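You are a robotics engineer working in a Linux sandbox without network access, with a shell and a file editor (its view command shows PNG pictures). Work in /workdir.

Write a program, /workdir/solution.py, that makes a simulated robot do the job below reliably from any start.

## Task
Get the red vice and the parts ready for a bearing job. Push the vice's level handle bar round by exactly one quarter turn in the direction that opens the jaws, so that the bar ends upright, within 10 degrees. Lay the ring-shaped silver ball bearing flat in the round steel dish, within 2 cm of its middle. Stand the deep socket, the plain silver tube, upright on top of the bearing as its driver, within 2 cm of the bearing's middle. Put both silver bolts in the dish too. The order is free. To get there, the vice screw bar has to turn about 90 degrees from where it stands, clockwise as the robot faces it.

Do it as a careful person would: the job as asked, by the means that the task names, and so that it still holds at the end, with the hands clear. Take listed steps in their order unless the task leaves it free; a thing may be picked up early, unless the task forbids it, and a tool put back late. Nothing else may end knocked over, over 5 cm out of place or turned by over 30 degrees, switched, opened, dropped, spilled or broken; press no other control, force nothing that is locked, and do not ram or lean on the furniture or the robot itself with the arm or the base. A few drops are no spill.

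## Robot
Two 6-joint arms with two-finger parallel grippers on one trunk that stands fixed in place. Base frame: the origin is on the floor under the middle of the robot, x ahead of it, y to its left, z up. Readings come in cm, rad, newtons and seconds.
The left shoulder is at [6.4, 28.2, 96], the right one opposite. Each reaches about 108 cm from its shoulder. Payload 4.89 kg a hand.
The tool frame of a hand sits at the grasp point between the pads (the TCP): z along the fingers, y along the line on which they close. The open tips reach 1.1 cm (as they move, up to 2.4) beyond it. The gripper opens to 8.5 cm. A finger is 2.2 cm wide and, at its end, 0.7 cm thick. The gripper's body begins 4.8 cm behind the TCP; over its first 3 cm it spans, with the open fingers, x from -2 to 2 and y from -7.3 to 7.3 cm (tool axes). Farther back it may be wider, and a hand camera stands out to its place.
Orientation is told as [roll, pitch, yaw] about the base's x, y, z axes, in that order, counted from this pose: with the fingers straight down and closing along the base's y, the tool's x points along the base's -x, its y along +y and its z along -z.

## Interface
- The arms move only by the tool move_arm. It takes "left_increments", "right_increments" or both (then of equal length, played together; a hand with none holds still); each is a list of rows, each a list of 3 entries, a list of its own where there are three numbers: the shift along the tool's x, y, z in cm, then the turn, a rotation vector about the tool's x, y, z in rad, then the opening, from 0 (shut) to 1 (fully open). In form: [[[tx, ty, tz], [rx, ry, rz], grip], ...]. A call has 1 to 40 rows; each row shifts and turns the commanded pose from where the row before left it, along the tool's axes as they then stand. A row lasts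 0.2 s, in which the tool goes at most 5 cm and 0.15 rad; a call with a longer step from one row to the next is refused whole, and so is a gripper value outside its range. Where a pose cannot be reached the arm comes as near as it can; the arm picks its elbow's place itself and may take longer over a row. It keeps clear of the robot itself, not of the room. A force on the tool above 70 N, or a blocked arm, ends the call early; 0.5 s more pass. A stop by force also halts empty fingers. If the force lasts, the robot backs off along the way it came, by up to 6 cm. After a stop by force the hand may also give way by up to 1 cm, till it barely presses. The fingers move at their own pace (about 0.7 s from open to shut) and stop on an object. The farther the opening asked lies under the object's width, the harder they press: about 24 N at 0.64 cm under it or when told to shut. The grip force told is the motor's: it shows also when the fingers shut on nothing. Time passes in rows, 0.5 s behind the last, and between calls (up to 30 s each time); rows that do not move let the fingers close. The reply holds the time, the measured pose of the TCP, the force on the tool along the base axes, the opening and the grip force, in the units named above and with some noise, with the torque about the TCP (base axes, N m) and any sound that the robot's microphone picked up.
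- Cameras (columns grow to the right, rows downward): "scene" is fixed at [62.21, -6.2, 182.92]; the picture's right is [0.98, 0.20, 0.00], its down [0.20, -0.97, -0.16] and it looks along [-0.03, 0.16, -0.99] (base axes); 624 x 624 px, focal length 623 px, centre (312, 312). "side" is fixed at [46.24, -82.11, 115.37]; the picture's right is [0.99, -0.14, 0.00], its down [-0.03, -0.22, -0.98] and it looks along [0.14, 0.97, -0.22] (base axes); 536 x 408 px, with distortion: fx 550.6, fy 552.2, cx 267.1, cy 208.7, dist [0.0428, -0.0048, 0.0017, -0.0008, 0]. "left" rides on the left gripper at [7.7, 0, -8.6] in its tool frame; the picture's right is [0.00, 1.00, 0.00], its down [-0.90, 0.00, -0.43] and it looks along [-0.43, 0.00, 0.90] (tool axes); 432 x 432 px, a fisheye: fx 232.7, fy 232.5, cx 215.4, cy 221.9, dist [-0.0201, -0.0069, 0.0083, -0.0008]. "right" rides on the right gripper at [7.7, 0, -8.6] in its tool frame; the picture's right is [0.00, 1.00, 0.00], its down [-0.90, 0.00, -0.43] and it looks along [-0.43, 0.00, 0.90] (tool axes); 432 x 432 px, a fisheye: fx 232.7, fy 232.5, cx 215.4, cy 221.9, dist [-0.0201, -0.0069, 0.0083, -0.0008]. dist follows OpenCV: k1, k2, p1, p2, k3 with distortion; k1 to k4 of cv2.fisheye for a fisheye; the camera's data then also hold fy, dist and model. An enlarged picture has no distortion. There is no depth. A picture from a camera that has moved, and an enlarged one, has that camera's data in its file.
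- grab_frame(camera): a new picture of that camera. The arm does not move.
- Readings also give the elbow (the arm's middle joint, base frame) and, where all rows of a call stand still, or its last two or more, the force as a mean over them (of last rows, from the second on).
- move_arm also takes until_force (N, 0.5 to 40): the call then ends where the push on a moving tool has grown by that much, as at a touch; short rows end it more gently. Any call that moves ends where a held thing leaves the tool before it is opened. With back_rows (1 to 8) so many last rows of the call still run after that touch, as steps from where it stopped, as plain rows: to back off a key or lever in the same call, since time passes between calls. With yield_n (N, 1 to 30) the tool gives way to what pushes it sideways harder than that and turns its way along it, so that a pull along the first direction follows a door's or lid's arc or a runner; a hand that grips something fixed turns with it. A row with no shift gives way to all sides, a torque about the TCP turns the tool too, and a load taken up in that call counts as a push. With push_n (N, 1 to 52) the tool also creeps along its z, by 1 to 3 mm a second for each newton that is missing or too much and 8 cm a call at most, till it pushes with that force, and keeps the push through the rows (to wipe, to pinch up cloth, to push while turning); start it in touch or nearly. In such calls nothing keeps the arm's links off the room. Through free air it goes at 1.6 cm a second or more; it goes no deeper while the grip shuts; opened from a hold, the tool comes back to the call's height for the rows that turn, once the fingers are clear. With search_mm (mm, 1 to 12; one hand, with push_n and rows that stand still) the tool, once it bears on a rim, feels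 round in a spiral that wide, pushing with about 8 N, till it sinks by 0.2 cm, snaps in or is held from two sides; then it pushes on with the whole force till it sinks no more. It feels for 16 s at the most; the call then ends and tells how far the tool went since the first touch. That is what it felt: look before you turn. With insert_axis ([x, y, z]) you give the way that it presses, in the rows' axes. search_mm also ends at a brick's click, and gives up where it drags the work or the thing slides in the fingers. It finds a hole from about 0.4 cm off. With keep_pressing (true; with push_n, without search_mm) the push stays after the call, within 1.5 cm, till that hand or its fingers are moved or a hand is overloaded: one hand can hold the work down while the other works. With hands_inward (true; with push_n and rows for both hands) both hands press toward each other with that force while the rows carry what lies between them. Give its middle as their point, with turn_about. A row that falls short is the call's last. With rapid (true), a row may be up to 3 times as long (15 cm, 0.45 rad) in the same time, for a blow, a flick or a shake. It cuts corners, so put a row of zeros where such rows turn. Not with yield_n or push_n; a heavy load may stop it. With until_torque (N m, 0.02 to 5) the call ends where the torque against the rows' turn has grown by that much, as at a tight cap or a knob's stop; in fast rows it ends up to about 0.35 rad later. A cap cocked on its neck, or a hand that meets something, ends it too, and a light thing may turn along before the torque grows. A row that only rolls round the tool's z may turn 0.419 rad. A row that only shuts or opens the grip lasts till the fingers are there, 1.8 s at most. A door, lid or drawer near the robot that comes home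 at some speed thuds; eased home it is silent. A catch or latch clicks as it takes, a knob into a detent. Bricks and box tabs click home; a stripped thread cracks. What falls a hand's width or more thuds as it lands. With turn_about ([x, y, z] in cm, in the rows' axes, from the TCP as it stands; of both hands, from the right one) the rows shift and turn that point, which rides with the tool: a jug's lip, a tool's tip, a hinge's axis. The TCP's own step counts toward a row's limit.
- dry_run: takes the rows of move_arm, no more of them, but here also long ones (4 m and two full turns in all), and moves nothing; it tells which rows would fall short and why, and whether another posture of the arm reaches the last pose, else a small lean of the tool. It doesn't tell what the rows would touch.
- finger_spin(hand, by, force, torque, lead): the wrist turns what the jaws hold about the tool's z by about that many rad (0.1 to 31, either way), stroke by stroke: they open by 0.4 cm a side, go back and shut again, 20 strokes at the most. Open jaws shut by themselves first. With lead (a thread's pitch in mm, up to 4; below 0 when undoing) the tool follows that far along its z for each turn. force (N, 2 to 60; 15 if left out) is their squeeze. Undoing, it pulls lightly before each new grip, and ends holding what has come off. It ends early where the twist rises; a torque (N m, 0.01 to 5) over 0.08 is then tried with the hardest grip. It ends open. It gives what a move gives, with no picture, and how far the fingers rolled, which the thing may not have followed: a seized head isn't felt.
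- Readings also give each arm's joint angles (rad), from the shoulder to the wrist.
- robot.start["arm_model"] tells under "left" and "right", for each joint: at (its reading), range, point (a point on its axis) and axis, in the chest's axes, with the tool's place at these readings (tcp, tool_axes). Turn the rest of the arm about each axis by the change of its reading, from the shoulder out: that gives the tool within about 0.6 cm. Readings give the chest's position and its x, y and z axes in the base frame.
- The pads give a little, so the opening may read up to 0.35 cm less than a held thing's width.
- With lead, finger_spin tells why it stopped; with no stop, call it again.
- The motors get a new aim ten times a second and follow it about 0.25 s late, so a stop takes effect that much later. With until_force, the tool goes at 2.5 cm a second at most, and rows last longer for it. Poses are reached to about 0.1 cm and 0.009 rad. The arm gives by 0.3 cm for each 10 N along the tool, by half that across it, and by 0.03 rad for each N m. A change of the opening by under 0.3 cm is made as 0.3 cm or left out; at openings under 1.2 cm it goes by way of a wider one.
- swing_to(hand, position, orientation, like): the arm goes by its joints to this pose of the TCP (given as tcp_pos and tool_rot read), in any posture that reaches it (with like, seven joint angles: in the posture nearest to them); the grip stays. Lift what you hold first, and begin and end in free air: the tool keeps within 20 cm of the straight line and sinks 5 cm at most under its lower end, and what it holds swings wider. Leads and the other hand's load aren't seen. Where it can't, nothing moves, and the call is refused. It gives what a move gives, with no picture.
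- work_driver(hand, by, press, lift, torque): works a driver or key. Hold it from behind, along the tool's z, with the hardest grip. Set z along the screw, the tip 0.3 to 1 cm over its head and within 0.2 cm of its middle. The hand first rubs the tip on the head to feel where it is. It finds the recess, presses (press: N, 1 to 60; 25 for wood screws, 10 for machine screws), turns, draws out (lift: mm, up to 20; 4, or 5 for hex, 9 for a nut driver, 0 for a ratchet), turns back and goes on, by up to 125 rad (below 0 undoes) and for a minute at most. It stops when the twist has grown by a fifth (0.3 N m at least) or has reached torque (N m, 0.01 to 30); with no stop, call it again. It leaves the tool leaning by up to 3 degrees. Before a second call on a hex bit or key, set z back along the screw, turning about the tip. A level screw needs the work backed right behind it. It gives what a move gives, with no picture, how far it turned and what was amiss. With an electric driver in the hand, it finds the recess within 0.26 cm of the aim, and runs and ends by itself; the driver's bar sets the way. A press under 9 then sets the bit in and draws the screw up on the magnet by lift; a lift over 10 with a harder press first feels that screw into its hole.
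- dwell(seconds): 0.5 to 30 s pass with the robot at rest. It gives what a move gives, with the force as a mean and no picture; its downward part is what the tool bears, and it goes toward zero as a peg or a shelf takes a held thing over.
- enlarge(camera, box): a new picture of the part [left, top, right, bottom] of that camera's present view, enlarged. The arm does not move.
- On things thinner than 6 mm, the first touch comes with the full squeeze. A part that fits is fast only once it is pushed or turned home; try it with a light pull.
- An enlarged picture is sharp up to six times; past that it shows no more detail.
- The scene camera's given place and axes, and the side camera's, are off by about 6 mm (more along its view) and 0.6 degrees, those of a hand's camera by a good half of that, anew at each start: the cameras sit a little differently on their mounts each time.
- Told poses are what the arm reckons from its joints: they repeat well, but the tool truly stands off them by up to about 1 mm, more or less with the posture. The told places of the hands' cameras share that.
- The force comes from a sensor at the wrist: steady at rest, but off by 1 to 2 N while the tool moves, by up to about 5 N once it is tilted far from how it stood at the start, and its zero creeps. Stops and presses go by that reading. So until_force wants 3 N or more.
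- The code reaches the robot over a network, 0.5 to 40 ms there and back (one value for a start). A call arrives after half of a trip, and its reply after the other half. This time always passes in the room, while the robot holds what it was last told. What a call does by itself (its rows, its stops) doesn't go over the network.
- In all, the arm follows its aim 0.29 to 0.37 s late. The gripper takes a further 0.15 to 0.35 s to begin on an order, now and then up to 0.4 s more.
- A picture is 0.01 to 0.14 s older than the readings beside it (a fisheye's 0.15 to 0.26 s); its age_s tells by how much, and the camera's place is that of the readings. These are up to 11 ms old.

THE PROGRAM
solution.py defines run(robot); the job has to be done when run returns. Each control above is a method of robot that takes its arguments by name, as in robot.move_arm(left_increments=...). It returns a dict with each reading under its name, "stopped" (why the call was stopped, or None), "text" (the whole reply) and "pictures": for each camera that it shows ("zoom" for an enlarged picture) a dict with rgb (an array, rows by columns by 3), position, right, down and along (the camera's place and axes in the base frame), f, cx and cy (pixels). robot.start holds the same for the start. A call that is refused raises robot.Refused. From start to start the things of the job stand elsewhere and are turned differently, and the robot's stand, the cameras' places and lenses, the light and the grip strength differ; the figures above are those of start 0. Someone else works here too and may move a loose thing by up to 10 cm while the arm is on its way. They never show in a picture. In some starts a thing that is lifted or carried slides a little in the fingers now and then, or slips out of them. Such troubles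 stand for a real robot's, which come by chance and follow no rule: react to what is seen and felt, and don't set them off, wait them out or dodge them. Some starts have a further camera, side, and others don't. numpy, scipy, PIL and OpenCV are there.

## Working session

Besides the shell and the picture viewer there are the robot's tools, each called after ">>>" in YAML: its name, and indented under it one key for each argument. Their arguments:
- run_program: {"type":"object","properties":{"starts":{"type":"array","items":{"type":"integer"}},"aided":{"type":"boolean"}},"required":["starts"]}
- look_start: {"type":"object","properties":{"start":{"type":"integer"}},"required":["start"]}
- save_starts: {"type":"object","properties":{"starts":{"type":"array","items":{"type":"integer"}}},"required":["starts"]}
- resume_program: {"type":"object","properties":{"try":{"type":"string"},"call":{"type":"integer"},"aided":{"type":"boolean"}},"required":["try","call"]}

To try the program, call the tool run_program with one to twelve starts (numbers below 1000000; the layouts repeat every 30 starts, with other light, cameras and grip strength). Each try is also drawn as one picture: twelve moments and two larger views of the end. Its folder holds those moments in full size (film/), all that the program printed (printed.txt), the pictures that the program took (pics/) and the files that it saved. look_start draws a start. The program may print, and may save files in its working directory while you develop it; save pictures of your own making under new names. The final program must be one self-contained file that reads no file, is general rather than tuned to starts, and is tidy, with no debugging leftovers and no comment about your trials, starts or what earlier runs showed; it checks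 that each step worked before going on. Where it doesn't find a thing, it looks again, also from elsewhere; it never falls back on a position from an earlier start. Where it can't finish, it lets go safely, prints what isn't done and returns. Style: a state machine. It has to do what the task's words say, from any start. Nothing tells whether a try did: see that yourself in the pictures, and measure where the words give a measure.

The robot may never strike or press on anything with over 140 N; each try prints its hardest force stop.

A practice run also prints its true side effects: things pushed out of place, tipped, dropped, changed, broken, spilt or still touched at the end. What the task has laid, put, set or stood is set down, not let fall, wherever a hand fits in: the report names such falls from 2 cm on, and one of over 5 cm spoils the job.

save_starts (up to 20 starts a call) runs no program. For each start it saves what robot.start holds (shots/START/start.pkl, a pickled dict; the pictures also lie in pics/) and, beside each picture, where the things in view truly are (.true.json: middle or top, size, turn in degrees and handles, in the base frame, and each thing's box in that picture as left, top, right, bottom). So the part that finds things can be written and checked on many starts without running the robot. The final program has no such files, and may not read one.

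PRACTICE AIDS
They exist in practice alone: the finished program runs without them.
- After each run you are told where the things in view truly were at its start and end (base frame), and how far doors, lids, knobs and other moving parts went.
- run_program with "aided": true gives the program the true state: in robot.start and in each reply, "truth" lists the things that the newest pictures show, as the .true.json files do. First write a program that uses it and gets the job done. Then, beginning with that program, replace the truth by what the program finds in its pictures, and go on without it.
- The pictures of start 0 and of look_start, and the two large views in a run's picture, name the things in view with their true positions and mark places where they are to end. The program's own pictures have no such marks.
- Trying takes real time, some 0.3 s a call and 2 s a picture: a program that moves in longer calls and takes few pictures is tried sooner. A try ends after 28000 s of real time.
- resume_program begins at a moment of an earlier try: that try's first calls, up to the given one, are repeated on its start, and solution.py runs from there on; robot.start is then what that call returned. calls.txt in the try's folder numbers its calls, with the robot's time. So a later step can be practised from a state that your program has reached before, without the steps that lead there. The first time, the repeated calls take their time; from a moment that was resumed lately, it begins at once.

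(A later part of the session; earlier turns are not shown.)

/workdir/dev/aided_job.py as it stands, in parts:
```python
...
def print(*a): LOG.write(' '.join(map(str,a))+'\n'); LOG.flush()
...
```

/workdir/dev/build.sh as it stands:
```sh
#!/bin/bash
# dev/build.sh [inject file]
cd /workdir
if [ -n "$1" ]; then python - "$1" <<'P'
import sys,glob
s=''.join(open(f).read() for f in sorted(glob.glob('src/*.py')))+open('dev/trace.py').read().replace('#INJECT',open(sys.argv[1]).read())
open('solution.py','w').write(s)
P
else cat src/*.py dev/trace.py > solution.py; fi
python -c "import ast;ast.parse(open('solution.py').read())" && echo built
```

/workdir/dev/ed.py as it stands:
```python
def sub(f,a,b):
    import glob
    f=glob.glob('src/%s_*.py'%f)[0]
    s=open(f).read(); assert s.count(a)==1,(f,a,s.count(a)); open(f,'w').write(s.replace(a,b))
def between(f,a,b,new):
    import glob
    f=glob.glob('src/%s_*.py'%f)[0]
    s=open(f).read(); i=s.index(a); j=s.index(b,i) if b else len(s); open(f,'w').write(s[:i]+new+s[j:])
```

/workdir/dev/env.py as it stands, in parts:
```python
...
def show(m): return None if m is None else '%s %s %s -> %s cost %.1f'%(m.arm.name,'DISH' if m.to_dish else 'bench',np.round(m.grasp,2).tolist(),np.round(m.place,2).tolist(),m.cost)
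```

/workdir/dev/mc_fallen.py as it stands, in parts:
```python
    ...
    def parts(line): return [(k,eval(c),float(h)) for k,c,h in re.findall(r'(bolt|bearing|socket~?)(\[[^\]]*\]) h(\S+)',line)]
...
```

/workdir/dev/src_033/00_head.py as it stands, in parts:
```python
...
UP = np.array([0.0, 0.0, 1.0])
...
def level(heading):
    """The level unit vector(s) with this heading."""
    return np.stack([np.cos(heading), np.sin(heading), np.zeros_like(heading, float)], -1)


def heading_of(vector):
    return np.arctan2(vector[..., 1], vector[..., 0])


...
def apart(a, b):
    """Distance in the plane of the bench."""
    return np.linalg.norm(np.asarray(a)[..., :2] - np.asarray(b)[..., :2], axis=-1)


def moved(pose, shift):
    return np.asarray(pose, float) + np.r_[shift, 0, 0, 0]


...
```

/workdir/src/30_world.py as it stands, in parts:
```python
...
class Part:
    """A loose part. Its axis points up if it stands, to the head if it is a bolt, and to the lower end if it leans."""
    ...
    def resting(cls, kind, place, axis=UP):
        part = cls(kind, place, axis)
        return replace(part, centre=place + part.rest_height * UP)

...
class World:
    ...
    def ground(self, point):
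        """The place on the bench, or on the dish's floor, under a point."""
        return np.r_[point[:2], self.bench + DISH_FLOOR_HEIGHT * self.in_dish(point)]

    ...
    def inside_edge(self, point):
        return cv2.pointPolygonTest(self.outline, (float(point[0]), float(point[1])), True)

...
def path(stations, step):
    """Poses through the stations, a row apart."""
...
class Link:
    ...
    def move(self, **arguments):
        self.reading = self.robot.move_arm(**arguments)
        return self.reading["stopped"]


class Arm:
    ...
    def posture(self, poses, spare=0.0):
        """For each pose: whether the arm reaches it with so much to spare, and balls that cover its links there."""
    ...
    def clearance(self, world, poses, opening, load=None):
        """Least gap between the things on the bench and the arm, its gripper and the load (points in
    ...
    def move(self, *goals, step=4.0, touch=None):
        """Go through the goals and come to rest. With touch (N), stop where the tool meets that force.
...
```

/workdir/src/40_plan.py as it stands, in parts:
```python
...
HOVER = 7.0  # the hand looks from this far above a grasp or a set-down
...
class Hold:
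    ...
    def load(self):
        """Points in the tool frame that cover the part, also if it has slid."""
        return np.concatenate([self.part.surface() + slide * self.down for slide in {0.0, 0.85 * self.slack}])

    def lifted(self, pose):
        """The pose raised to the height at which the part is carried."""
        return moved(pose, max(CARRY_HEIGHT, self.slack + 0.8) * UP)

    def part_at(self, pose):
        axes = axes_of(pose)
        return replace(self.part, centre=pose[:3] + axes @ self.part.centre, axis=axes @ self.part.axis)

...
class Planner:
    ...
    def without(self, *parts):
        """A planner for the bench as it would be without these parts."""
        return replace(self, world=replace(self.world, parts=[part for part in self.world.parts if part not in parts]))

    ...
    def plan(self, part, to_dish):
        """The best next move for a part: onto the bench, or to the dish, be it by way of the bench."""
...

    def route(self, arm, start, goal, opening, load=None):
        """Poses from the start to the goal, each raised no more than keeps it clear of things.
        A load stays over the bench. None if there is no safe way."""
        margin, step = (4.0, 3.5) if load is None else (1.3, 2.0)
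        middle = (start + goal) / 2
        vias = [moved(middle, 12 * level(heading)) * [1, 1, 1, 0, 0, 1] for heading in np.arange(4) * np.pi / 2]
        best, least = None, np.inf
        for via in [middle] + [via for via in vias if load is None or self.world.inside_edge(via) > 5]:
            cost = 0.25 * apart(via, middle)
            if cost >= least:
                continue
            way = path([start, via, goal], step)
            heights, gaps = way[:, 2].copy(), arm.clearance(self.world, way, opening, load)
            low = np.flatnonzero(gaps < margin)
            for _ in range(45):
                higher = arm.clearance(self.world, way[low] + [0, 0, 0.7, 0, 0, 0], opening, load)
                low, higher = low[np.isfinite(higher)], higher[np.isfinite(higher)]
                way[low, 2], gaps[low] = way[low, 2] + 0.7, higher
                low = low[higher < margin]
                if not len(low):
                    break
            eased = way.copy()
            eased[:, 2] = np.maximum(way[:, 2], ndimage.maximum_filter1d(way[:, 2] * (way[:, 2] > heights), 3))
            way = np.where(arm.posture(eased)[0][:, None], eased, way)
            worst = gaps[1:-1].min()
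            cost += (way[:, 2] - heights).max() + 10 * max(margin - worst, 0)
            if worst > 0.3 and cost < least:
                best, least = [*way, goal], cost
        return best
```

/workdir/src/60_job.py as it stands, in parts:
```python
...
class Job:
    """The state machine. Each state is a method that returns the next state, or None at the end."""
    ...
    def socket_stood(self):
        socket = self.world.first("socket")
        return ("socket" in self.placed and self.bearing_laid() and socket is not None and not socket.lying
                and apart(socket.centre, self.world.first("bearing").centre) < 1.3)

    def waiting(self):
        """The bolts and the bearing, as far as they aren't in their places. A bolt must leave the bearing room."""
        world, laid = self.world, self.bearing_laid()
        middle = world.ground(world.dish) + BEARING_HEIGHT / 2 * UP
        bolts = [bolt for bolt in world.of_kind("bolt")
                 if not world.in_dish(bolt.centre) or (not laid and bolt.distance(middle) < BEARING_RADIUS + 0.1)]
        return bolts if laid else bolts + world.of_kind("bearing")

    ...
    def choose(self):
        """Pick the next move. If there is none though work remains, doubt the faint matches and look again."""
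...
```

```bash
cd /workdir; cp -r src dev/src_040; python - <<'P'
import sys; sys.path.insert(0,'dev')
from ed import *
between('40','''    def route(self''',None,'''    def route(self, arm, start, goal, opening, load=None):
        """Poses from the start to the goal, each raised no more than keeps it clear of things. A load stays over
        the bench, and low also where the way begins or ends in a narrow place. None if there is no safe way."""
        margin, step = (4.0, 3.5) if load is None else (1.3, 2.0)
        middle = (start + goal) / 2
        vias = [moved(middle, 12 * level(heading)) * [1, 1, 1, 0, 0, 1] for heading in np.arange(4) * np.pi / 2]
        best, least = None, np.inf
        for via in [middle] + [via for via in vias if load is None or self.world.inside_edge(via) > 5]:
            cost = 0.25 * apart(via, middle)
            if cost >= least:
                continue
            way = path([start, via, goal], step)
            heights, gaps = way[:, 2].copy(), arm.clearance(self.world, way, opening, load)
            margins = np.full(len(way), margin)
            if load is not None:
                for end in (0, -1):
                    gap = arm.clearance(self.world, way[[end]] + [0, 0, 2, 0, 0, 0], opening, load)
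                    margins = np.minimum(margins, np.maximum(gap - 0.1, 0.4) + 0.15 * apart(way, way[end]))
            low = np.flatnonzero(gaps < margins)
            for _ in range(45):
                higher = arm.clearance(self.world, way[low] + [0, 0, 0.7, 0, 0, 0], opening, load)
                low, higher = low[np.isfinite(higher)], higher[np.isfinite(higher)]
                way[low, 2], gaps[low] = way[low, 2] + 0.7, higher
                low = low[higher < margins[low]]
                if not len(low):
                    break
            eased = way.copy()
            eased[:, 2] = np.maximum(way[:, 2], ndimage.maximum_filter1d(way[:, 2] * (way[:, 2] > heights), 3))
            way = np.where(arm.posture(eased)[0][:, None], eased, way)
            cost += (way[:, 2] - heights).max() + 10 * max((margins - gaps)[1:-1].max(), 0)
            if gaps[1:-1].min() > 0.3 and cost < least:
                best, least = [*way, goal], cost
        return best
''')
P
cat > dev/t_route.py <<'P'
import sys,re; sys.path.insert(0,'dev')
from env import *
import env as E, mc_any
old=open('dev/src_040/40_plan.py').read(); old=old[old.index('    def route(self'):]
ns=dict(E.G); exec('class Old:\n'+old,ns); old_route=ns['Old'].route
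def report(pl,m,tag):
    o=pl.without(m.part); a=(m.arm,m.hold.lifted(m.grasp),m.hold.lifted(m.place),m.hold.width,m.hold.load()); out=[]
    for f in (old_route,Planner.route):
        way=f(o,*a)
        if way is None: out.append('None'); continue
        way=np.array(way); fine=path(list(way),.5); z=[m.hold.part_at(p).centre[2]-pl.world.bench-m.part.rest_height for p in way]
        out.append('top %.1f gap %.2f'%(max(z),m.arm.clearance(o.world,fine[1:-1],a[3],a[4]).min()))
    print('  ',tag,m.part.kind,m.style.name,'DISH' if m.to_dish else 'bench',' -> '.join(out),'' if out[0]==out[1] else '  *',flush=True)
for run in sys.argv[1].split(','):
    w,arms,first=mc_any.mk(run); print(run,w.dish[:2].round(1))
    if len(sys.argv)>2:
        for kind,x,y,h in eval(sys.argv[2]):
            p=Part.resting(kind,w.ground(np.array([x,y,0.])),level(np.radians(h)) if kind=='bolt' else UP); w.parts=[p]
            pl=Planner(w,arms); m=pl.plan(p,kind!='socket')
            if m: report(pl,m,(x,y,h))
        continue
    w.parts=first; pl=Planner(w,arms)
    j=Job.__new__(Job); j.world,j.planner,j.arms,j.tries,j.placed=w,pl,arms,Counter(),set(); j.bar_upright=True; j.misses=[]; j.before_slip=None; j.eyes=type("E",(),dict(mistakes=[]))(); n=0
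    while j.choose()==j.approach and n<12:
        m=j.move; n+=1; report(pl,m,m.arm.name); p=m.hold.part_at(m.place); g=w.ground(p.centre); j.placed.discard(p.kind)
        if m.to_dish: j.placed.add(p.kind)
        if p.kind=='socket' and m.to_dish: g[2]+=1.2
        w.parts[w.parts.index(m.part)]=Part.resting(p.kind,g,level(heading_of(p.axis)) if p.lying else UP)
    print('   done',j.socket_stood() and not j.waiting())
P
(timeout 500 python dev/t_route.py 038_start324 "[('bolt',96.4,-14.5,h) for h in (-71,109,-90,87,0,45)]+[('bolt',x,-14.5,-80) for x in (94,95.5,97)]+[('bearing',96,-14.5,0),('socket',96,-14.5,0)]" > /tmp/r1.txt; timeout 300 python dev/t_route.py 030_start156,029_start135 >> /tmp/r1.txt) & timeout 550 python dev/t_route.py 031_start167,030_start151,030_start161,031_start166,031_start171,031_start175 > /tmp/r2.txt; wait; cat /tmp/r1.txt /tmp/r2.txt
```

```text
038_start324 [91.8 27.7]
   (96.4, -14.5, -71) bolt ACROSS bench top 13.4 gap 1.66 -> top 5.7 gap 1.32   *
   (96.4, -14.5, 109) bolt ACROSS bench top 9.9 gap 1.81 -> top 5.7 gap 0.89   *
   (96.4, -14.5, -90) bolt ENDWISE bench top 3.6 gap 1.72 -> top 3.6 gap 1.72 
   (96.4, -14.5, 87) bolt ENDWISE bench top 13.4 gap 1.78 -> top 3.6 gap 1.68   *
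   (96.4, -14.5, 0) bolt ACROSS bench top 16.2 gap 1.83 -> top 14.8 gap 0.80   *
   (96.4, -14.5, 45) bolt ACROSS bench top 15.5 gap 1.66 -> top 14.1 gap 0.93   *
   (94, -14.5, -80) bolt ACROSS DISH top 6.1 gap 1.74 -> top 6.1 gap 1.74 
   (95.5, -14.5, -80) bolt ENDWISE bench top 3.6 gap 1.71 -> top 3.6 gap 1.71 
   (97, -14.5, -80) bolt ENDWISE bench top 14.1 gap 1.63 -> top 3.6 gap 1.04   *
   (96, -14.5, 0) bearing ACROSS bench top 3.6 gap 1.82 -> top 3.6 gap 1.82 
   (96, -14.5, 0) socket ACROSS bench top 4.6 gap 2.31 -> top 4.6 gap 2.31 
030_start156 [86.4 31.5]
   right bolt ACROSS bench top 3.6 gap 1.87 -> top 3.6 gap 1.87 
   left bolt ACROSS DISH top 5.8 gap 1.44 -> top 5.8 gap 1.44 
   left bolt ACROSS DISH top 6.2 gap 1.63 -> top 6.2 gap 1.63 
   left bearing ACROSS DISH top 10.2 gap 1.35 -> top 6.3 gap 1.17   *
   left socket ACROSS DISH top 9.0 gap 1.58 -> top 9.0 gap 1.58 
   done True
029_start135 [100.   18.6]
   left bolt ACROSS DISH top 6.3 gap 1.66 -> top 6.3 gap 1.66 
   left bolt ACROSS DISH top 24.0 gap -0.11 -> top 22.7 gap -0.11   *
   left bearing ACROSS DISH top 6.2 gap 1.94 -> top 6.2 gap 1.94 
   left socket ACROSS DISH top 8.9 gap 1.45 -> top 8.9 gap 1.45 
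   done True
031_start167 [89.4 29.2]
   left bolt ACROSS DISH top 6.1 gap 1.85 -> top 6.1 gap 1.85 
   right bolt ACROSS bench top 3.6 gap 3.78 -> top 3.6 gap 3.78 
   left bolt ACROSS DISH top 9.2 gap 1.42 -> top 9.2 gap 1.42 
   left bearing ACROSS DISH top 8.5 gap 1.26 -> top 7.6 gap 1.26   *
   left socket ACROSS DISH top 9.3 gap 1.48 -> top 9.3 gap 1.48 
   done True
030_start151 [94.6 15.9]
   left bolt ACROSS DISH top 15.8 gap 0.32 -> top 15.8 gap 0.32 
   left bolt ACROSS DISH top 7.6 gap 1.41 -> top 7.6 gap 1.41 
   left bearing ACROSS DISH top 6.2 gap 1.34 -> top 6.2 gap 1.34 
   left socket ACROSS DISH top 8.9 gap 1.42 -> top 8.9 gap 1.42 
   done True
030_start161 [85.2 15.8]
   right bolt ACROSS DISH top 6.3 gap 1.91 -> top 6.3 gap 1.91 
   left bolt ACROSS DISH top 5.7 gap 1.38 -> top 5.7 gap 1.38 
   right bearing ACROSS DISH top 6.0 gap 1.75 -> top 6.0 gap 1.75 
   right socket ACROSS DISH top 8.9 gap 1.42 -> top 8.9 gap 1.42 
   done True
031_start166 [95.7 25.1]
   left bolt ACROSS DISH top 6.0 gap 1.70 -> top 6.0 gap 1.70 
   right bolt ACROSS bench top 3.6 gap 2.28 -> top 3.6 gap 2.28 
   left bolt ACROSS DISH top 6.2 gap 1.54 -> top 6.2 gap 1.54 
   left bearing ACROSS DISH top 7.7 gap 1.49 -> top 7.7 gap 1.49 
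   left socket ACROSS DISH top 9.4 gap 1.64 -> top 9.4 gap 1.64 
   done True
031_start171 [ 89.7 -10.6]
   right bolt ACROSS DISH top 5.7 gap 1.43 -> top 5.7 gap 1.43 
   right bolt ACROSS DISH top 26.1 gap 1.20 -> top 6.1 gap 1.20   *
   right bearing ACROSS DISH top 10.6 gap 1.06 -> top 6.1 gap 1.06   *
   right socket ACROSS DISH top 9.3 gap 1.62 -> top 9.3 gap 1.62 
   done True
031_start175 [90.2 28.3]
   left bolt ACROSS DISH top 6.2 gap 1.69 -> top 6.2 gap 1.69 
   left bolt ACROSS DISH top 5.7 gap 1.35 -> top 5.7 gap 1.35 
   left bearing ACROSS DISH top 5.9 gap 1.54 -> top 5.9 gap 1.54 
   left socket ACROSS DISH top 9.3 gap 1.63 -> top 9.3 gap 1.63 
   done True
```

```bash
cd /workdir; python - <<'P'
s=open('dev/t_route.py').read()
s=s.replace("    print('  ',tag","""    if os.environ.get('V') and max(z)>11:
        print(show(m)); base=path([a[1],(a[1]+a[2])/2,a[2]],2.)
        for p,zz in zip(way,z): print('       ',p.round(2).tolist(),'z%.1f'%zz,why(m.arm,o.world,p,a[3]),'|| low:',why(m.arm,o.world,p-[0,0,max(zz-7,0),0,0,0],a[3]))
    print('  ',tag""")
open('dev/t_route.py','w').write(s)
P
V=1 timeout 300 python dev/t_route.py 029_start135 > /tmp/r1.txt & V=1 timeout 300 python dev/t_route.py 030_start151 > /tmp/r2.txt; wait;  V=1 timeout 300 python dev/t_route.py 038_start324 "[('bolt',96.4,-14.5,0)]" >> /tmp/r2.txt; cat /tmp/r1.txt /tmp/r2.txt | cut -c1-220
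```

```text
029_start135 [100.   18.6]
   left bolt ACROSS DISH top 6.3 gap 1.66 -> top 6.3 gap 1.66 
left DISH [94.16, -5.25, 82.86, 0.0, -0.52, -0.77] -> [101.96, 15.36, 84.44, -0.42, -0.52, 1.05] cost 6.9
        [94.16, -5.25, 86.46, 0.0, -0.52, -0.77] z3.6  || low: 
        [93.49, -4.39, 86.52, 0.0, -0.48, -0.69] z3.6  || low: 
        [92.81, -3.53, 86.59, 0.0, -0.44, -0.62] z3.6  || low: 
        [92.14, -2.67, 86.66, 0.0, -0.39, -0.54] z3.7  || low: 
        [91.46, -1.81, 86.72, 0.0, -0.35, -0.47] z3.7  || low: 
        [90.79, -0.96, 86.79, 0.0, -0.31, -0.39] z3.7  || low: 
        [90.11, -0.1, 86.85, 0.0, -0.26, -0.31] z3.8  || low: 
        [89.43, 0.76, 86.92, 0.0, -0.22, -0.24] z3.8  || low: 
        [88.76, 1.62, 86.99, 0.0, -0.17, -0.16] z3.8  || low: 
        [88.08, 2.48, 87.05, 0.0, -0.13, -0.09] z3.9  || low: 
        [87.41, 3.34, 87.12, 0.0, -0.09, -0.01] z4.0  || low: 
        [86.73, 4.2, 87.18, 0.0, -0.04, 0.06] z4.0  || low: 
        [86.06, 5.05, 87.25, -0.0, -0.0, 0.14] z4.1  || low: 
        [87.12, 5.74, 87.3, -0.03, -0.03, 0.2] z4.1  || low: 
        [88.18, 6.43, 87.35, -0.06, -0.07, 0.26] z4.2  || low: 
        [89.24, 7.12, 87.41, -0.08, -0.1, 0.32] z4.3  || low: 
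        [90.3, 7.8, 87.46, -0.11, -0.14, 0.38] z4.3  || low: 
        [91.36, 8.49, 87.51, -0.14, -0.17, 0.44] z4.4  || low: 
        [92.42, 9.18, 89.02, -0.17, -0.21, 0.5] z5.9  || low: 
        [93.48, 9.86, 89.07, -0.2, -0.24, 0.56] z6.0  || low: 
        [94.54, 10.55, 89.07, -0.22, -0.28, 0.62] z6.0  || low: 
        [95.6, 11.24, 89.07, -0.25, -0.31, 0.68] z6.1  || low: 
        [96.66, 11.92, 88.53, -0.28, -0.35, 0.74] z5.6 dish 1.44@[1.1, 1.2, 2.4] || low: dish 1.44@[1.1, 1.2, 2.4]
        [97.72, 12.61, 88.58, -0.31, -0.38, 0.81] z5.7  || low: 
        [98.78, 13.3, 88.58, -0.34, -0.42, 0.87] z5.7  || low: 
        [99.84, 13.98, 105.49, -0.36, -0.45, 0.93] z22.7 clutter 1.22@[-1.4, -5.7, -4.8] || low: clutter 1.22@[-1.4, -5.7, -4.8]
        [100.9, 14.67, 105.49, -0.39, -0.49, 0.99] z22.7 clutter 0.44@[-1.4, -6.7, -6.3] || low: clutter 0.44@[-1.4, -6.7, -6.3]
        [101.96, 15.36, 104.14, -0.42, -0.52, 1.05] z21.5 clutter -0.11@[-1.4, -6.7, -6.3] || low: clutter -0.11@[-1.4, -6.7, -6.3]
        [101.96, 15.36, 88.04, -0.42, -0.52, 1.05] z5.4 clutter -0.11@[-1.4, -6.7, -6.3] || low: clutter -0.11@[-1.4, -6.7, -6.3]
   left bolt ACROSS DISH top 24.0 gap -0.11 -> top 22.7 gap -0.11   *
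   left bearing ACROSS DISH top 6.2 gap 1.94 -> top 6.2 gap 1.94 
   left socket ACROSS DISH top 8.9 gap 1.45 -> top 8.9 gap 1.45 
   done True
030_start151 [94.6 15.9]
left DISH [86.07, -15.07, 82.94, 0.07, 0.44, -3.19] -> [97.55, 14.97, 84.41, 0.42, 0.44, -1.57] cost 4.1
        [86.07, -15.07, 86.54, 0.07, 0.44, -3.19] z3.6  || low: 
        [86.71, -13.4, 86.62, 0.09, 0.44, -3.1] z3.7  || low: 
        [87.35, -11.73, 86.7, 0.11, 0.44, -3.01] z3.8  || low: 
        [87.99, -10.06, 86.78, 0.13, 0.44, -2.92] z3.9  || low: 
        [88.62, -8.4, 86.86, 0.15, 0.44, -2.83] z3.9  || low: 
        [89.26, -6.73, 86.95, 0.17, 0.44, -2.74] z4.0  || low: 
        [89.9, -5.06, 87.03, 0.19, 0.44, -2.65] z4.1  || low: 
        [90.54, -3.39, 87.11, 0.21, 0.44, -2.56] z4.2  || low: 
        [91.17, -1.72, 87.19, 0.22, 0.44, -2.47] z4.3  || low: 
        [91.81, -0.05, 87.27, 0.24, 0.44, -2.38] z4.4  || low: 
        [92.45, 1.62, 91.64, 0.26, 0.44, -2.29] z8.8  || low: 
        [93.09, 3.29, 91.64, 0.28, 0.44, -2.2] z8.8  || low: 
        [93.72, 4.95, 91.64, 0.3, 0.44, -2.11] z8.8  || low: clutter 1.34@[1.1, 1.5, 2.1]
        [94.36, 6.62, 89.78, 0.32, 0.44, -2.02] z7.0 clutter 1.34@[0.0, 1.8, 1.7] || low: clutter 1.34@[0.0, 1.8, 1.7]
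        [95.0, 8.29, 89.78, 0.34, 0.44, -1.93] z7.0 clutter 1.32@[-1.2, 2.5, 0.4] || low: clutter 1.32@[-1.2, 2.5, 0.4]
        [95.64, 9.96, 89.78, 0.36, 0.44, -1.84] z7.0  || low: 
        [96.27, 11.63, 88.55, 0.38, 0.44, -1.75] z5.8  || low: 
        [96.91, 13.3, 98.51, 0.4, 0.44, -1.66] z15.7 clutter 1.13@[0.0, 6.7, -6.3] || low: clutter 1.13@[0.0, 6.7, -6.3]
        [97.55, 14.97, 98.51, 0.42, 0.44, -1.57] z15.8 clutter 0.32@[-1.4, 6.7, -6.3] || low: clutter 0.32@[-1.4, 6.7, -6.3]
        [97.55, 14.97, 88.01, 0.42, 0.44, -1.57] z5.3 clutter 0.32@[-1.4, 6.7, -6.3] || low: clutter 0.32@[-1.4, 6.7, -6.3]
   left bolt ACROSS DISH top 15.8 gap 0.32 -> top 15.8 gap 0.32 
   left bolt ACROSS DISH top 7.6 gap 1.41 -> top 7.6 gap 1.41 
   left bearing ACROSS DISH top 6.2 gap 1.34 -> top 6.2 gap 1.34 
   left socket ACROSS DISH top 8.9 gap 1.42 -> top 8.9 gap 1.42 
   done True
038_start324 [91.8 27.7]
right bench [95.66, -14.5, 82.86, 0.0, -0.35, -0.0] -> [76.31, -6.21, 82.86, 0.0, -0.35, -0.6] cost 2.1
        [95.66, -14.5, 97.66, 0.0, -0.35, -0.0] z14.8  || low: 
        [94.05, -13.81, 97.66, 0.0, -0.35, -0.05] z14.8  || low: 
        [92.44, -13.12, 86.46, 0.0, -0.35, -0.1] z3.6  || low: 
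        [90.82, -12.43, 86.46, 0.0, -0.35, -0.15] z3.6  || low: 
        [89.21, -11.74, 86.46, 0.0, -0.35, -0.2] z3.6  || low: 
        [87.6, -11.04, 86.46, 0.0, -0.35, -0.25] z3.6  || low: 
        [85.99, -10.35, 86.46, 0.0, -0.35, -0.3] z3.6  || low: 
        [84.37, -9.66, 86.46, 0.0, -0.35, -0.35] z3.6  || low: 
        [82.76, -8.97, 86.46, 0.0, -0.35, -0.4] z3.6  || low: 
        [81.15, -8.28, 86.46, 0.0, -0.35, -0.45] z3.6  || low: 
        [79.54, -7.59, 86.46, 0.0, -0.35, -0.5] z3.6  || low: 
        [77.92, -6.9, 86.46, 0.0, -0.35, -0.55] z3.6  || low: 
        [76.31, -6.21, 86.46, 0.0, -0.35, -0.6] z3.6  || low: 
        [76.31, -6.21, 86.46, 0.0, -0.35, -0.6] z3.6  || low: 
   (96.4, -14.5, 0) bolt ACROSS bench top 16.2 gap 1.83 -> top 14.8 gap 0.80   *
```

```bash
cd /workdir; python - <<'P'
import sys; sys.path.insert(0,'dev')
from ed import *
between('40','''    def route(self''',None,'''    def lifts(self, arm, way, opening, load):
        """By how much each pose of a way is best raised to clear things, and the cost of the worst between its ends.
        A load isn't raised far for a little more room near the ends, where it has to come down anyway."""
        steps = np.minimum(np.arange(len(way)), np.arange(len(way))[::-1])  # from the nearer end
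        margin, weights = (4.0, np.full(len(way), 30)) if load is None else (1.3, np.minimum(4 + 6 * steps, 30))
        lifts, costs = np.zeros(len(way)), np.full(len(way), np.inf)
        for lift in 0.7 * np.arange(46):
            tried = np.flatnonzero(costs > lift)
            if not len(tried):
                break
            gaps = arm.clearance(self.world, way[tried] + [0, 0, lift, 0, 0, 0], opening, load)
            cost = lift + weights[tried] * np.maximum(margin - gaps, 0)
            better = (cost < costs[tried]) & ((gaps > 0.3) | (steps[tried] == 0))
            lifts[tried[better]], costs[tried[better]] = lift, cost[better]
        return lifts, costs[1:-1].max()

    def route(self, arm, start, goal, opening, load=None):
        """Poses from the start to the goal that keep clear of things. A load stays low and over the bench.
        None if there is no safe way."""
        middle = (start + goal) / 2
        vias = [moved(middle, 12 * level(heading)) * [1, 1, 1, 0, 0, 1] for heading in np.arange(4) * np.pi / 2]
        best, least = None, np.inf
        for via in [middle] + [via for via in vias if load is None or self.world.inside_edge(via) > 5]:
            detour = 0.25 * apart(via, middle)
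            if detour >= least:
                continue
            way = path([start, via, goal], 3.5 if load is None else 2.0)
            lifts, cost = self.lifts(arm, way, opening, load)
            if detour + cost < least:
                way[:, 2] += lifts
                eased = way.copy()
                eased[:, 2] = np.maximum(way[:, 2], ndimage.maximum_filter1d(way[:, 2] * (lifts > 0), 3))
                best, least = [*np.where(arm.posture(eased)[0][:, None], eased, way), goal], detour + cost
        return best
''')
s=open('dev/t_route.py').read()
s=s.replace("    print('  ',tag","""    for st,go,op in ((m.arm.park,moved(m.grasp,HOVER*UP),m.opening),(moved(m.place,HOVER*UP),m.arm.park,m.hold.width+.8)):
        e=[]
        for f in (old_route,Planner.route):
            t0=time.time(); way=f(pl,m.arm,st,go,round(op,1)); dt=time.time()-t0
            if way is None: e.append('None'); continue
            fine=path([st]+list(way),1.); g=m.arm.clearance(pl.world,fine,round(op,1)); e.append('len %.0f gap %.1f'%(np.linalg.norm(np.diff(fine[:,:3],axis=0),axis=1).sum(),g.min()))
        if e[0]!=e[1]: print('        empty',' -> '.join(e))
    print('  ',tag""")
open('dev/t_route.py','w').write(s)
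P
(timeout 500 python dev/t_route.py 038_start324 "[('bolt',96.4,-14.5,h) for h in (-71,109,-90,87,0,45)]+[('bolt',x,-14.5,-80) for x in (94,95.5,97)]+[('bearing',96,-14.5,0),('socket',96,-14.5,0)]" > /tmp/r1.txt; timeout 300 python dev/t_route.py 030_start156,029_start135,029_start112,029_start113 >> /tmp/r1.txt) & timeout 570 python dev/t_route.py 031_start167,030_start151,030_start161,031_start166,031_start171,031_start175 > /tmp/r2.txt; wait; cat /tmp/r1.txt /tmp/r2.txt
```

```text
038_start324 [91.8 27.7]
   (96.4, -14.5, -71) bolt ACROSS bench top 13.4 gap 1.66 -> top 3.6 gap 0.94   *
   (96.4, -14.5, 109) bolt ACROSS bench top 9.9 gap 1.81 -> top 3.6 gap 0.47   *
        empty len 75 gap 1.6 -> len 78 gap 1.6
   (96.4, -14.5, -90) bolt ENDWISE bench top 3.6 gap 1.72 -> top 3.6 gap 1.72 
        empty len 75 gap 1.4 -> len 81 gap 1.4
   (96.4, -14.5, 87) bolt ENDWISE bench top 13.4 gap 1.78 -> top 3.6 gap 1.68   *
   (96.4, -14.5, 0) bolt ACROSS bench top 16.2 gap 1.83 -> top 3.6 gap 0.51   *
        empty len 97 gap 1.3 -> len 76 gap 1.3
   (96.4, -14.5, 45) bolt ACROSS bench top 15.5 gap 1.66 -> top 3.6 gap 0.67   *
   (94, -14.5, -80) bolt ACROSS DISH top 6.1 gap 1.74 -> top 6.1 gap 1.74 
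   (95.5, -14.5, -80) bolt ENDWISE bench top 3.6 gap 1.71 -> top 3.6 gap 1.71 
        empty len 100 gap 0.7 -> len 76 gap 0.7
   (97, -14.5, -80) bolt ENDWISE bench top 14.1 gap 1.63 -> top 3.6 gap 1.04   *
        empty len 77 gap 2.5 -> len 76 gap 2.5
   (96, -14.5, 0) bearing ACROSS bench top 3.6 gap 1.82 -> top 3.6 gap 1.82 
   (96, -14.5, 0) socket ACROSS bench top 4.6 gap 2.31 -> top 4.6 gap 2.31 
030_start156 [86.4 31.5]
   right bolt ACROSS bench top 3.6 gap 1.87 -> top 3.6 gap 1.87 
   left bolt ACROSS DISH top 5.8 gap 1.44 -> top 5.8 gap 1.40   *
   left bolt ACROSS DISH top 6.2 gap 1.63 -> top 6.2 gap 1.63 
        empty len 59 gap 1.9 -> len 69 gap 1.9
   left bearing ACROSS DISH top 10.2 gap 1.35 -> top 6.2 gap 1.17   *
   left socket ACROSS DISH top 9.0 gap 1.58 -> top 9.0 gap 1.58 
   done True
029_start135 [100.   18.6]
   left bolt ACROSS DISH top 6.3 gap 1.66 -> top 6.3 gap 1.66 
        empty len 97 gap -0.0 -> len 68 gap -0.0
   left bolt ACROSS DISH top 24.0 gap -0.11 -> top 6.1 gap -0.11   *
        empty len 75 gap 2.5 -> len 65 gap 2.5
   left bearing ACROSS DISH top 6.2 gap 1.94 -> top 6.1 gap 1.47   *
        empty len 66 gap 2.2 -> len 63 gap 2.2
   left socket ACROSS DISH top 8.9 gap 1.45 -> top 8.9 gap 1.24   *
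   done True
029_start112 [ 89.6 -41.7]
   right bolt ACROSS DISH top 6.3 gap 1.96 -> top 5.7 gap 1.37   *
        empty len 71 gap 2.2 -> len 76 gap 2.2
   right bolt ACROSS DISH top 6.2 gap 1.60 -> top 6.2 gap 1.60 
        empty len 65 gap 3.8 -> len 53 gap 3.8
   right bearing ACROSS DISH top 6.2 gap 1.61 -> top 6.2 gap 1.61 
        empty len 58 gap 3.8 -> len 51 gap 3.8
   right socket ACROSS DISH top 8.9 gap 1.42 -> top 8.9 gap 1.41   *
   done True
029_start113 [ 80.4 -17.6]
   left bolt ACROSS DISH top 8.0 gap 1.43 -> top 8.0 gap 1.43 
   left bolt ACROSS DISH top 6.1 gap 1.58 -> top 6.1 gap 1.58 
   left bearing ACROSS DISH top 9.2 gap 1.39 -> top 8.6 gap 1.18   *
   left socket ACROSS DISH top 9.4 gap 1.65 -> top 8.9 gap 1.33   *
   done True
031_start167 [89.4 29.2]
        empty len 58 gap 3.0 -> len 62 gap 3.0
   left bolt ACROSS DISH top 6.1 gap 1.85 -> top 6.1 gap 1.85 
   right bolt ACROSS bench top 3.6 gap 3.78 -> top 3.6 gap 3.78 
        empty len 69 gap 5.3 -> len 67 gap 4.4
   left bolt ACROSS DISH top 9.2 gap 1.42 -> top 9.2 gap 1.42 
   left bearing ACROSS DISH top 8.5 gap 1.26 -> top 7.6 gap 1.26   *
   left socket ACROSS DISH top 9.3 gap 1.48 -> top 8.9 gap 1.38   *
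   done True
030_start151 [94.6 15.9]
        empty len 78 gap 0.4 -> len 67 gap 0.4
   left bolt ACROSS DISH top 15.8 gap 0.32 -> top 7.0 gap 0.32   *
   left bolt ACROSS DISH top 7.6 gap 1.41 -> top 7.6 gap 1.28   *
   left bearing ACROSS DISH top 6.2 gap 1.34 -> top 6.0 gap 1.34   *
        empty len 64 gap 3.7 -> len 61 gap 3.7
   left socket ACROSS DISH top 8.9 gap 1.42 -> top 8.9 gap 1.24   *
   done True
030_start161 [85.2 15.8]
   right bolt ACROSS DISH top 6.3 gap 1.91 -> top 6.2 gap 1.69   *
   left bolt ACROSS DISH top 5.7 gap 1.38 -> top 5.7 gap 1.38 
        empty len 74 gap 3.8 -> len 65 gap 3.8
   right bearing ACROSS DISH top 6.0 gap 1.75 -> top 6.0 gap 1.75 
   right socket ACROSS DISH top 8.9 gap 1.42 -> top 8.9 gap 1.24   *
   done True
031_start166 [95.7 25.1]
   left bolt ACROSS DISH top 6.0 gap 1.70 -> top 6.0 gap 1.70 
   right bolt ACROSS bench top 3.6 gap 2.28 -> top 3.6 gap 2.28 
        empty len 67 gap 4.9 -> len 64 gap 4.3
   left bolt ACROSS DISH top 6.2 gap 1.54 -> top 5.6 gap 1.30   *
   left bearing ACROSS DISH top 7.7 gap 1.49 -> top 7.7 gap 1.49 
   left socket ACROSS DISH top 9.4 gap 1.64 -> top 9.3 gap 1.64   *
   done True
031_start171 [ 89.7 -10.6]
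        empty len 65 gap 1.5 -> len 60 gap 1.5
   right bolt ACROSS DISH top 5.7 gap 1.43 -> top 5.7 gap 1.43 
        empty len 94 gap 1.3 -> len 64 gap 1.3
   right bolt ACROSS DISH top 26.1 gap 1.20 -> top 6.1 gap 1.20   *
        empty len 78 gap 2.9 -> len 56 gap 2.9
        empty len 72 gap 1.1 -> len 64 gap 1.1
   right bearing ACROSS DISH top 10.6 gap 1.06 -> top 6.1 gap 1.06   *
        empty len 70 gap 1.8 -> len 60 gap 1.8
   right socket ACROSS DISH top 9.3 gap 1.62 -> top 9.3 gap 1.62 
   done True
031_start175 [90.2 28.3]
   left bolt ACROSS DISH top 6.2 gap 1.69 -> top 6.2 gap 1.69 
   left bolt ACROSS DISH top 5.7 gap 1.35 -> top 5.7 gap 1.35 
        empty len 75 gap 3.3 -> len 66 gap 3.3
   left bearing ACROSS DISH top 5.9 gap 1.54 -> top 5.9 gap 1.54 
   left socket ACROSS DISH top 9.3 gap 1.63 -> top 9.3 gap 1.63 
   done True
```

```bash
cd /workdir; python - <<'P'
import sys; sys.path.insert(0,'dev')
from ed import *
between('60','''        """Take the empty hand to a pose by a clear way''','''    def go_over''','''        """Take the empty hand to a pose by a clear way, gently where that ends in a narrow place.
        Returns why it didn't get there, or None."""
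        opening = round(arm.width, 1)
        way = self.planner.route(arm, arm.pose, goal, opening)
        if way is None:
            return "no way"
        roomy = 1 + np.flatnonzero(arm.clearance(self.world, np.array(way), opening) > 2.5).max(initial=0)
        stopped = arm.move(*way[:roomy])
        return stopped if stopped or roomy == len(way) else arm.move(*way[roomy:], step=0.5, touch=10)

''')
P
diff <(cat dev/src_033/*.py) <(cat src/*.py) | grep -c '^[<>]'
(nohup python dev/mc_any.py 029_start135,030_start151,031_start171,030_start156,031_start167,029_start112,029_start113,030_start161 "range(3)" > /tmp/mc1.txt 2>&1 &) ; dev/build.sh
```

```text
105
built
```

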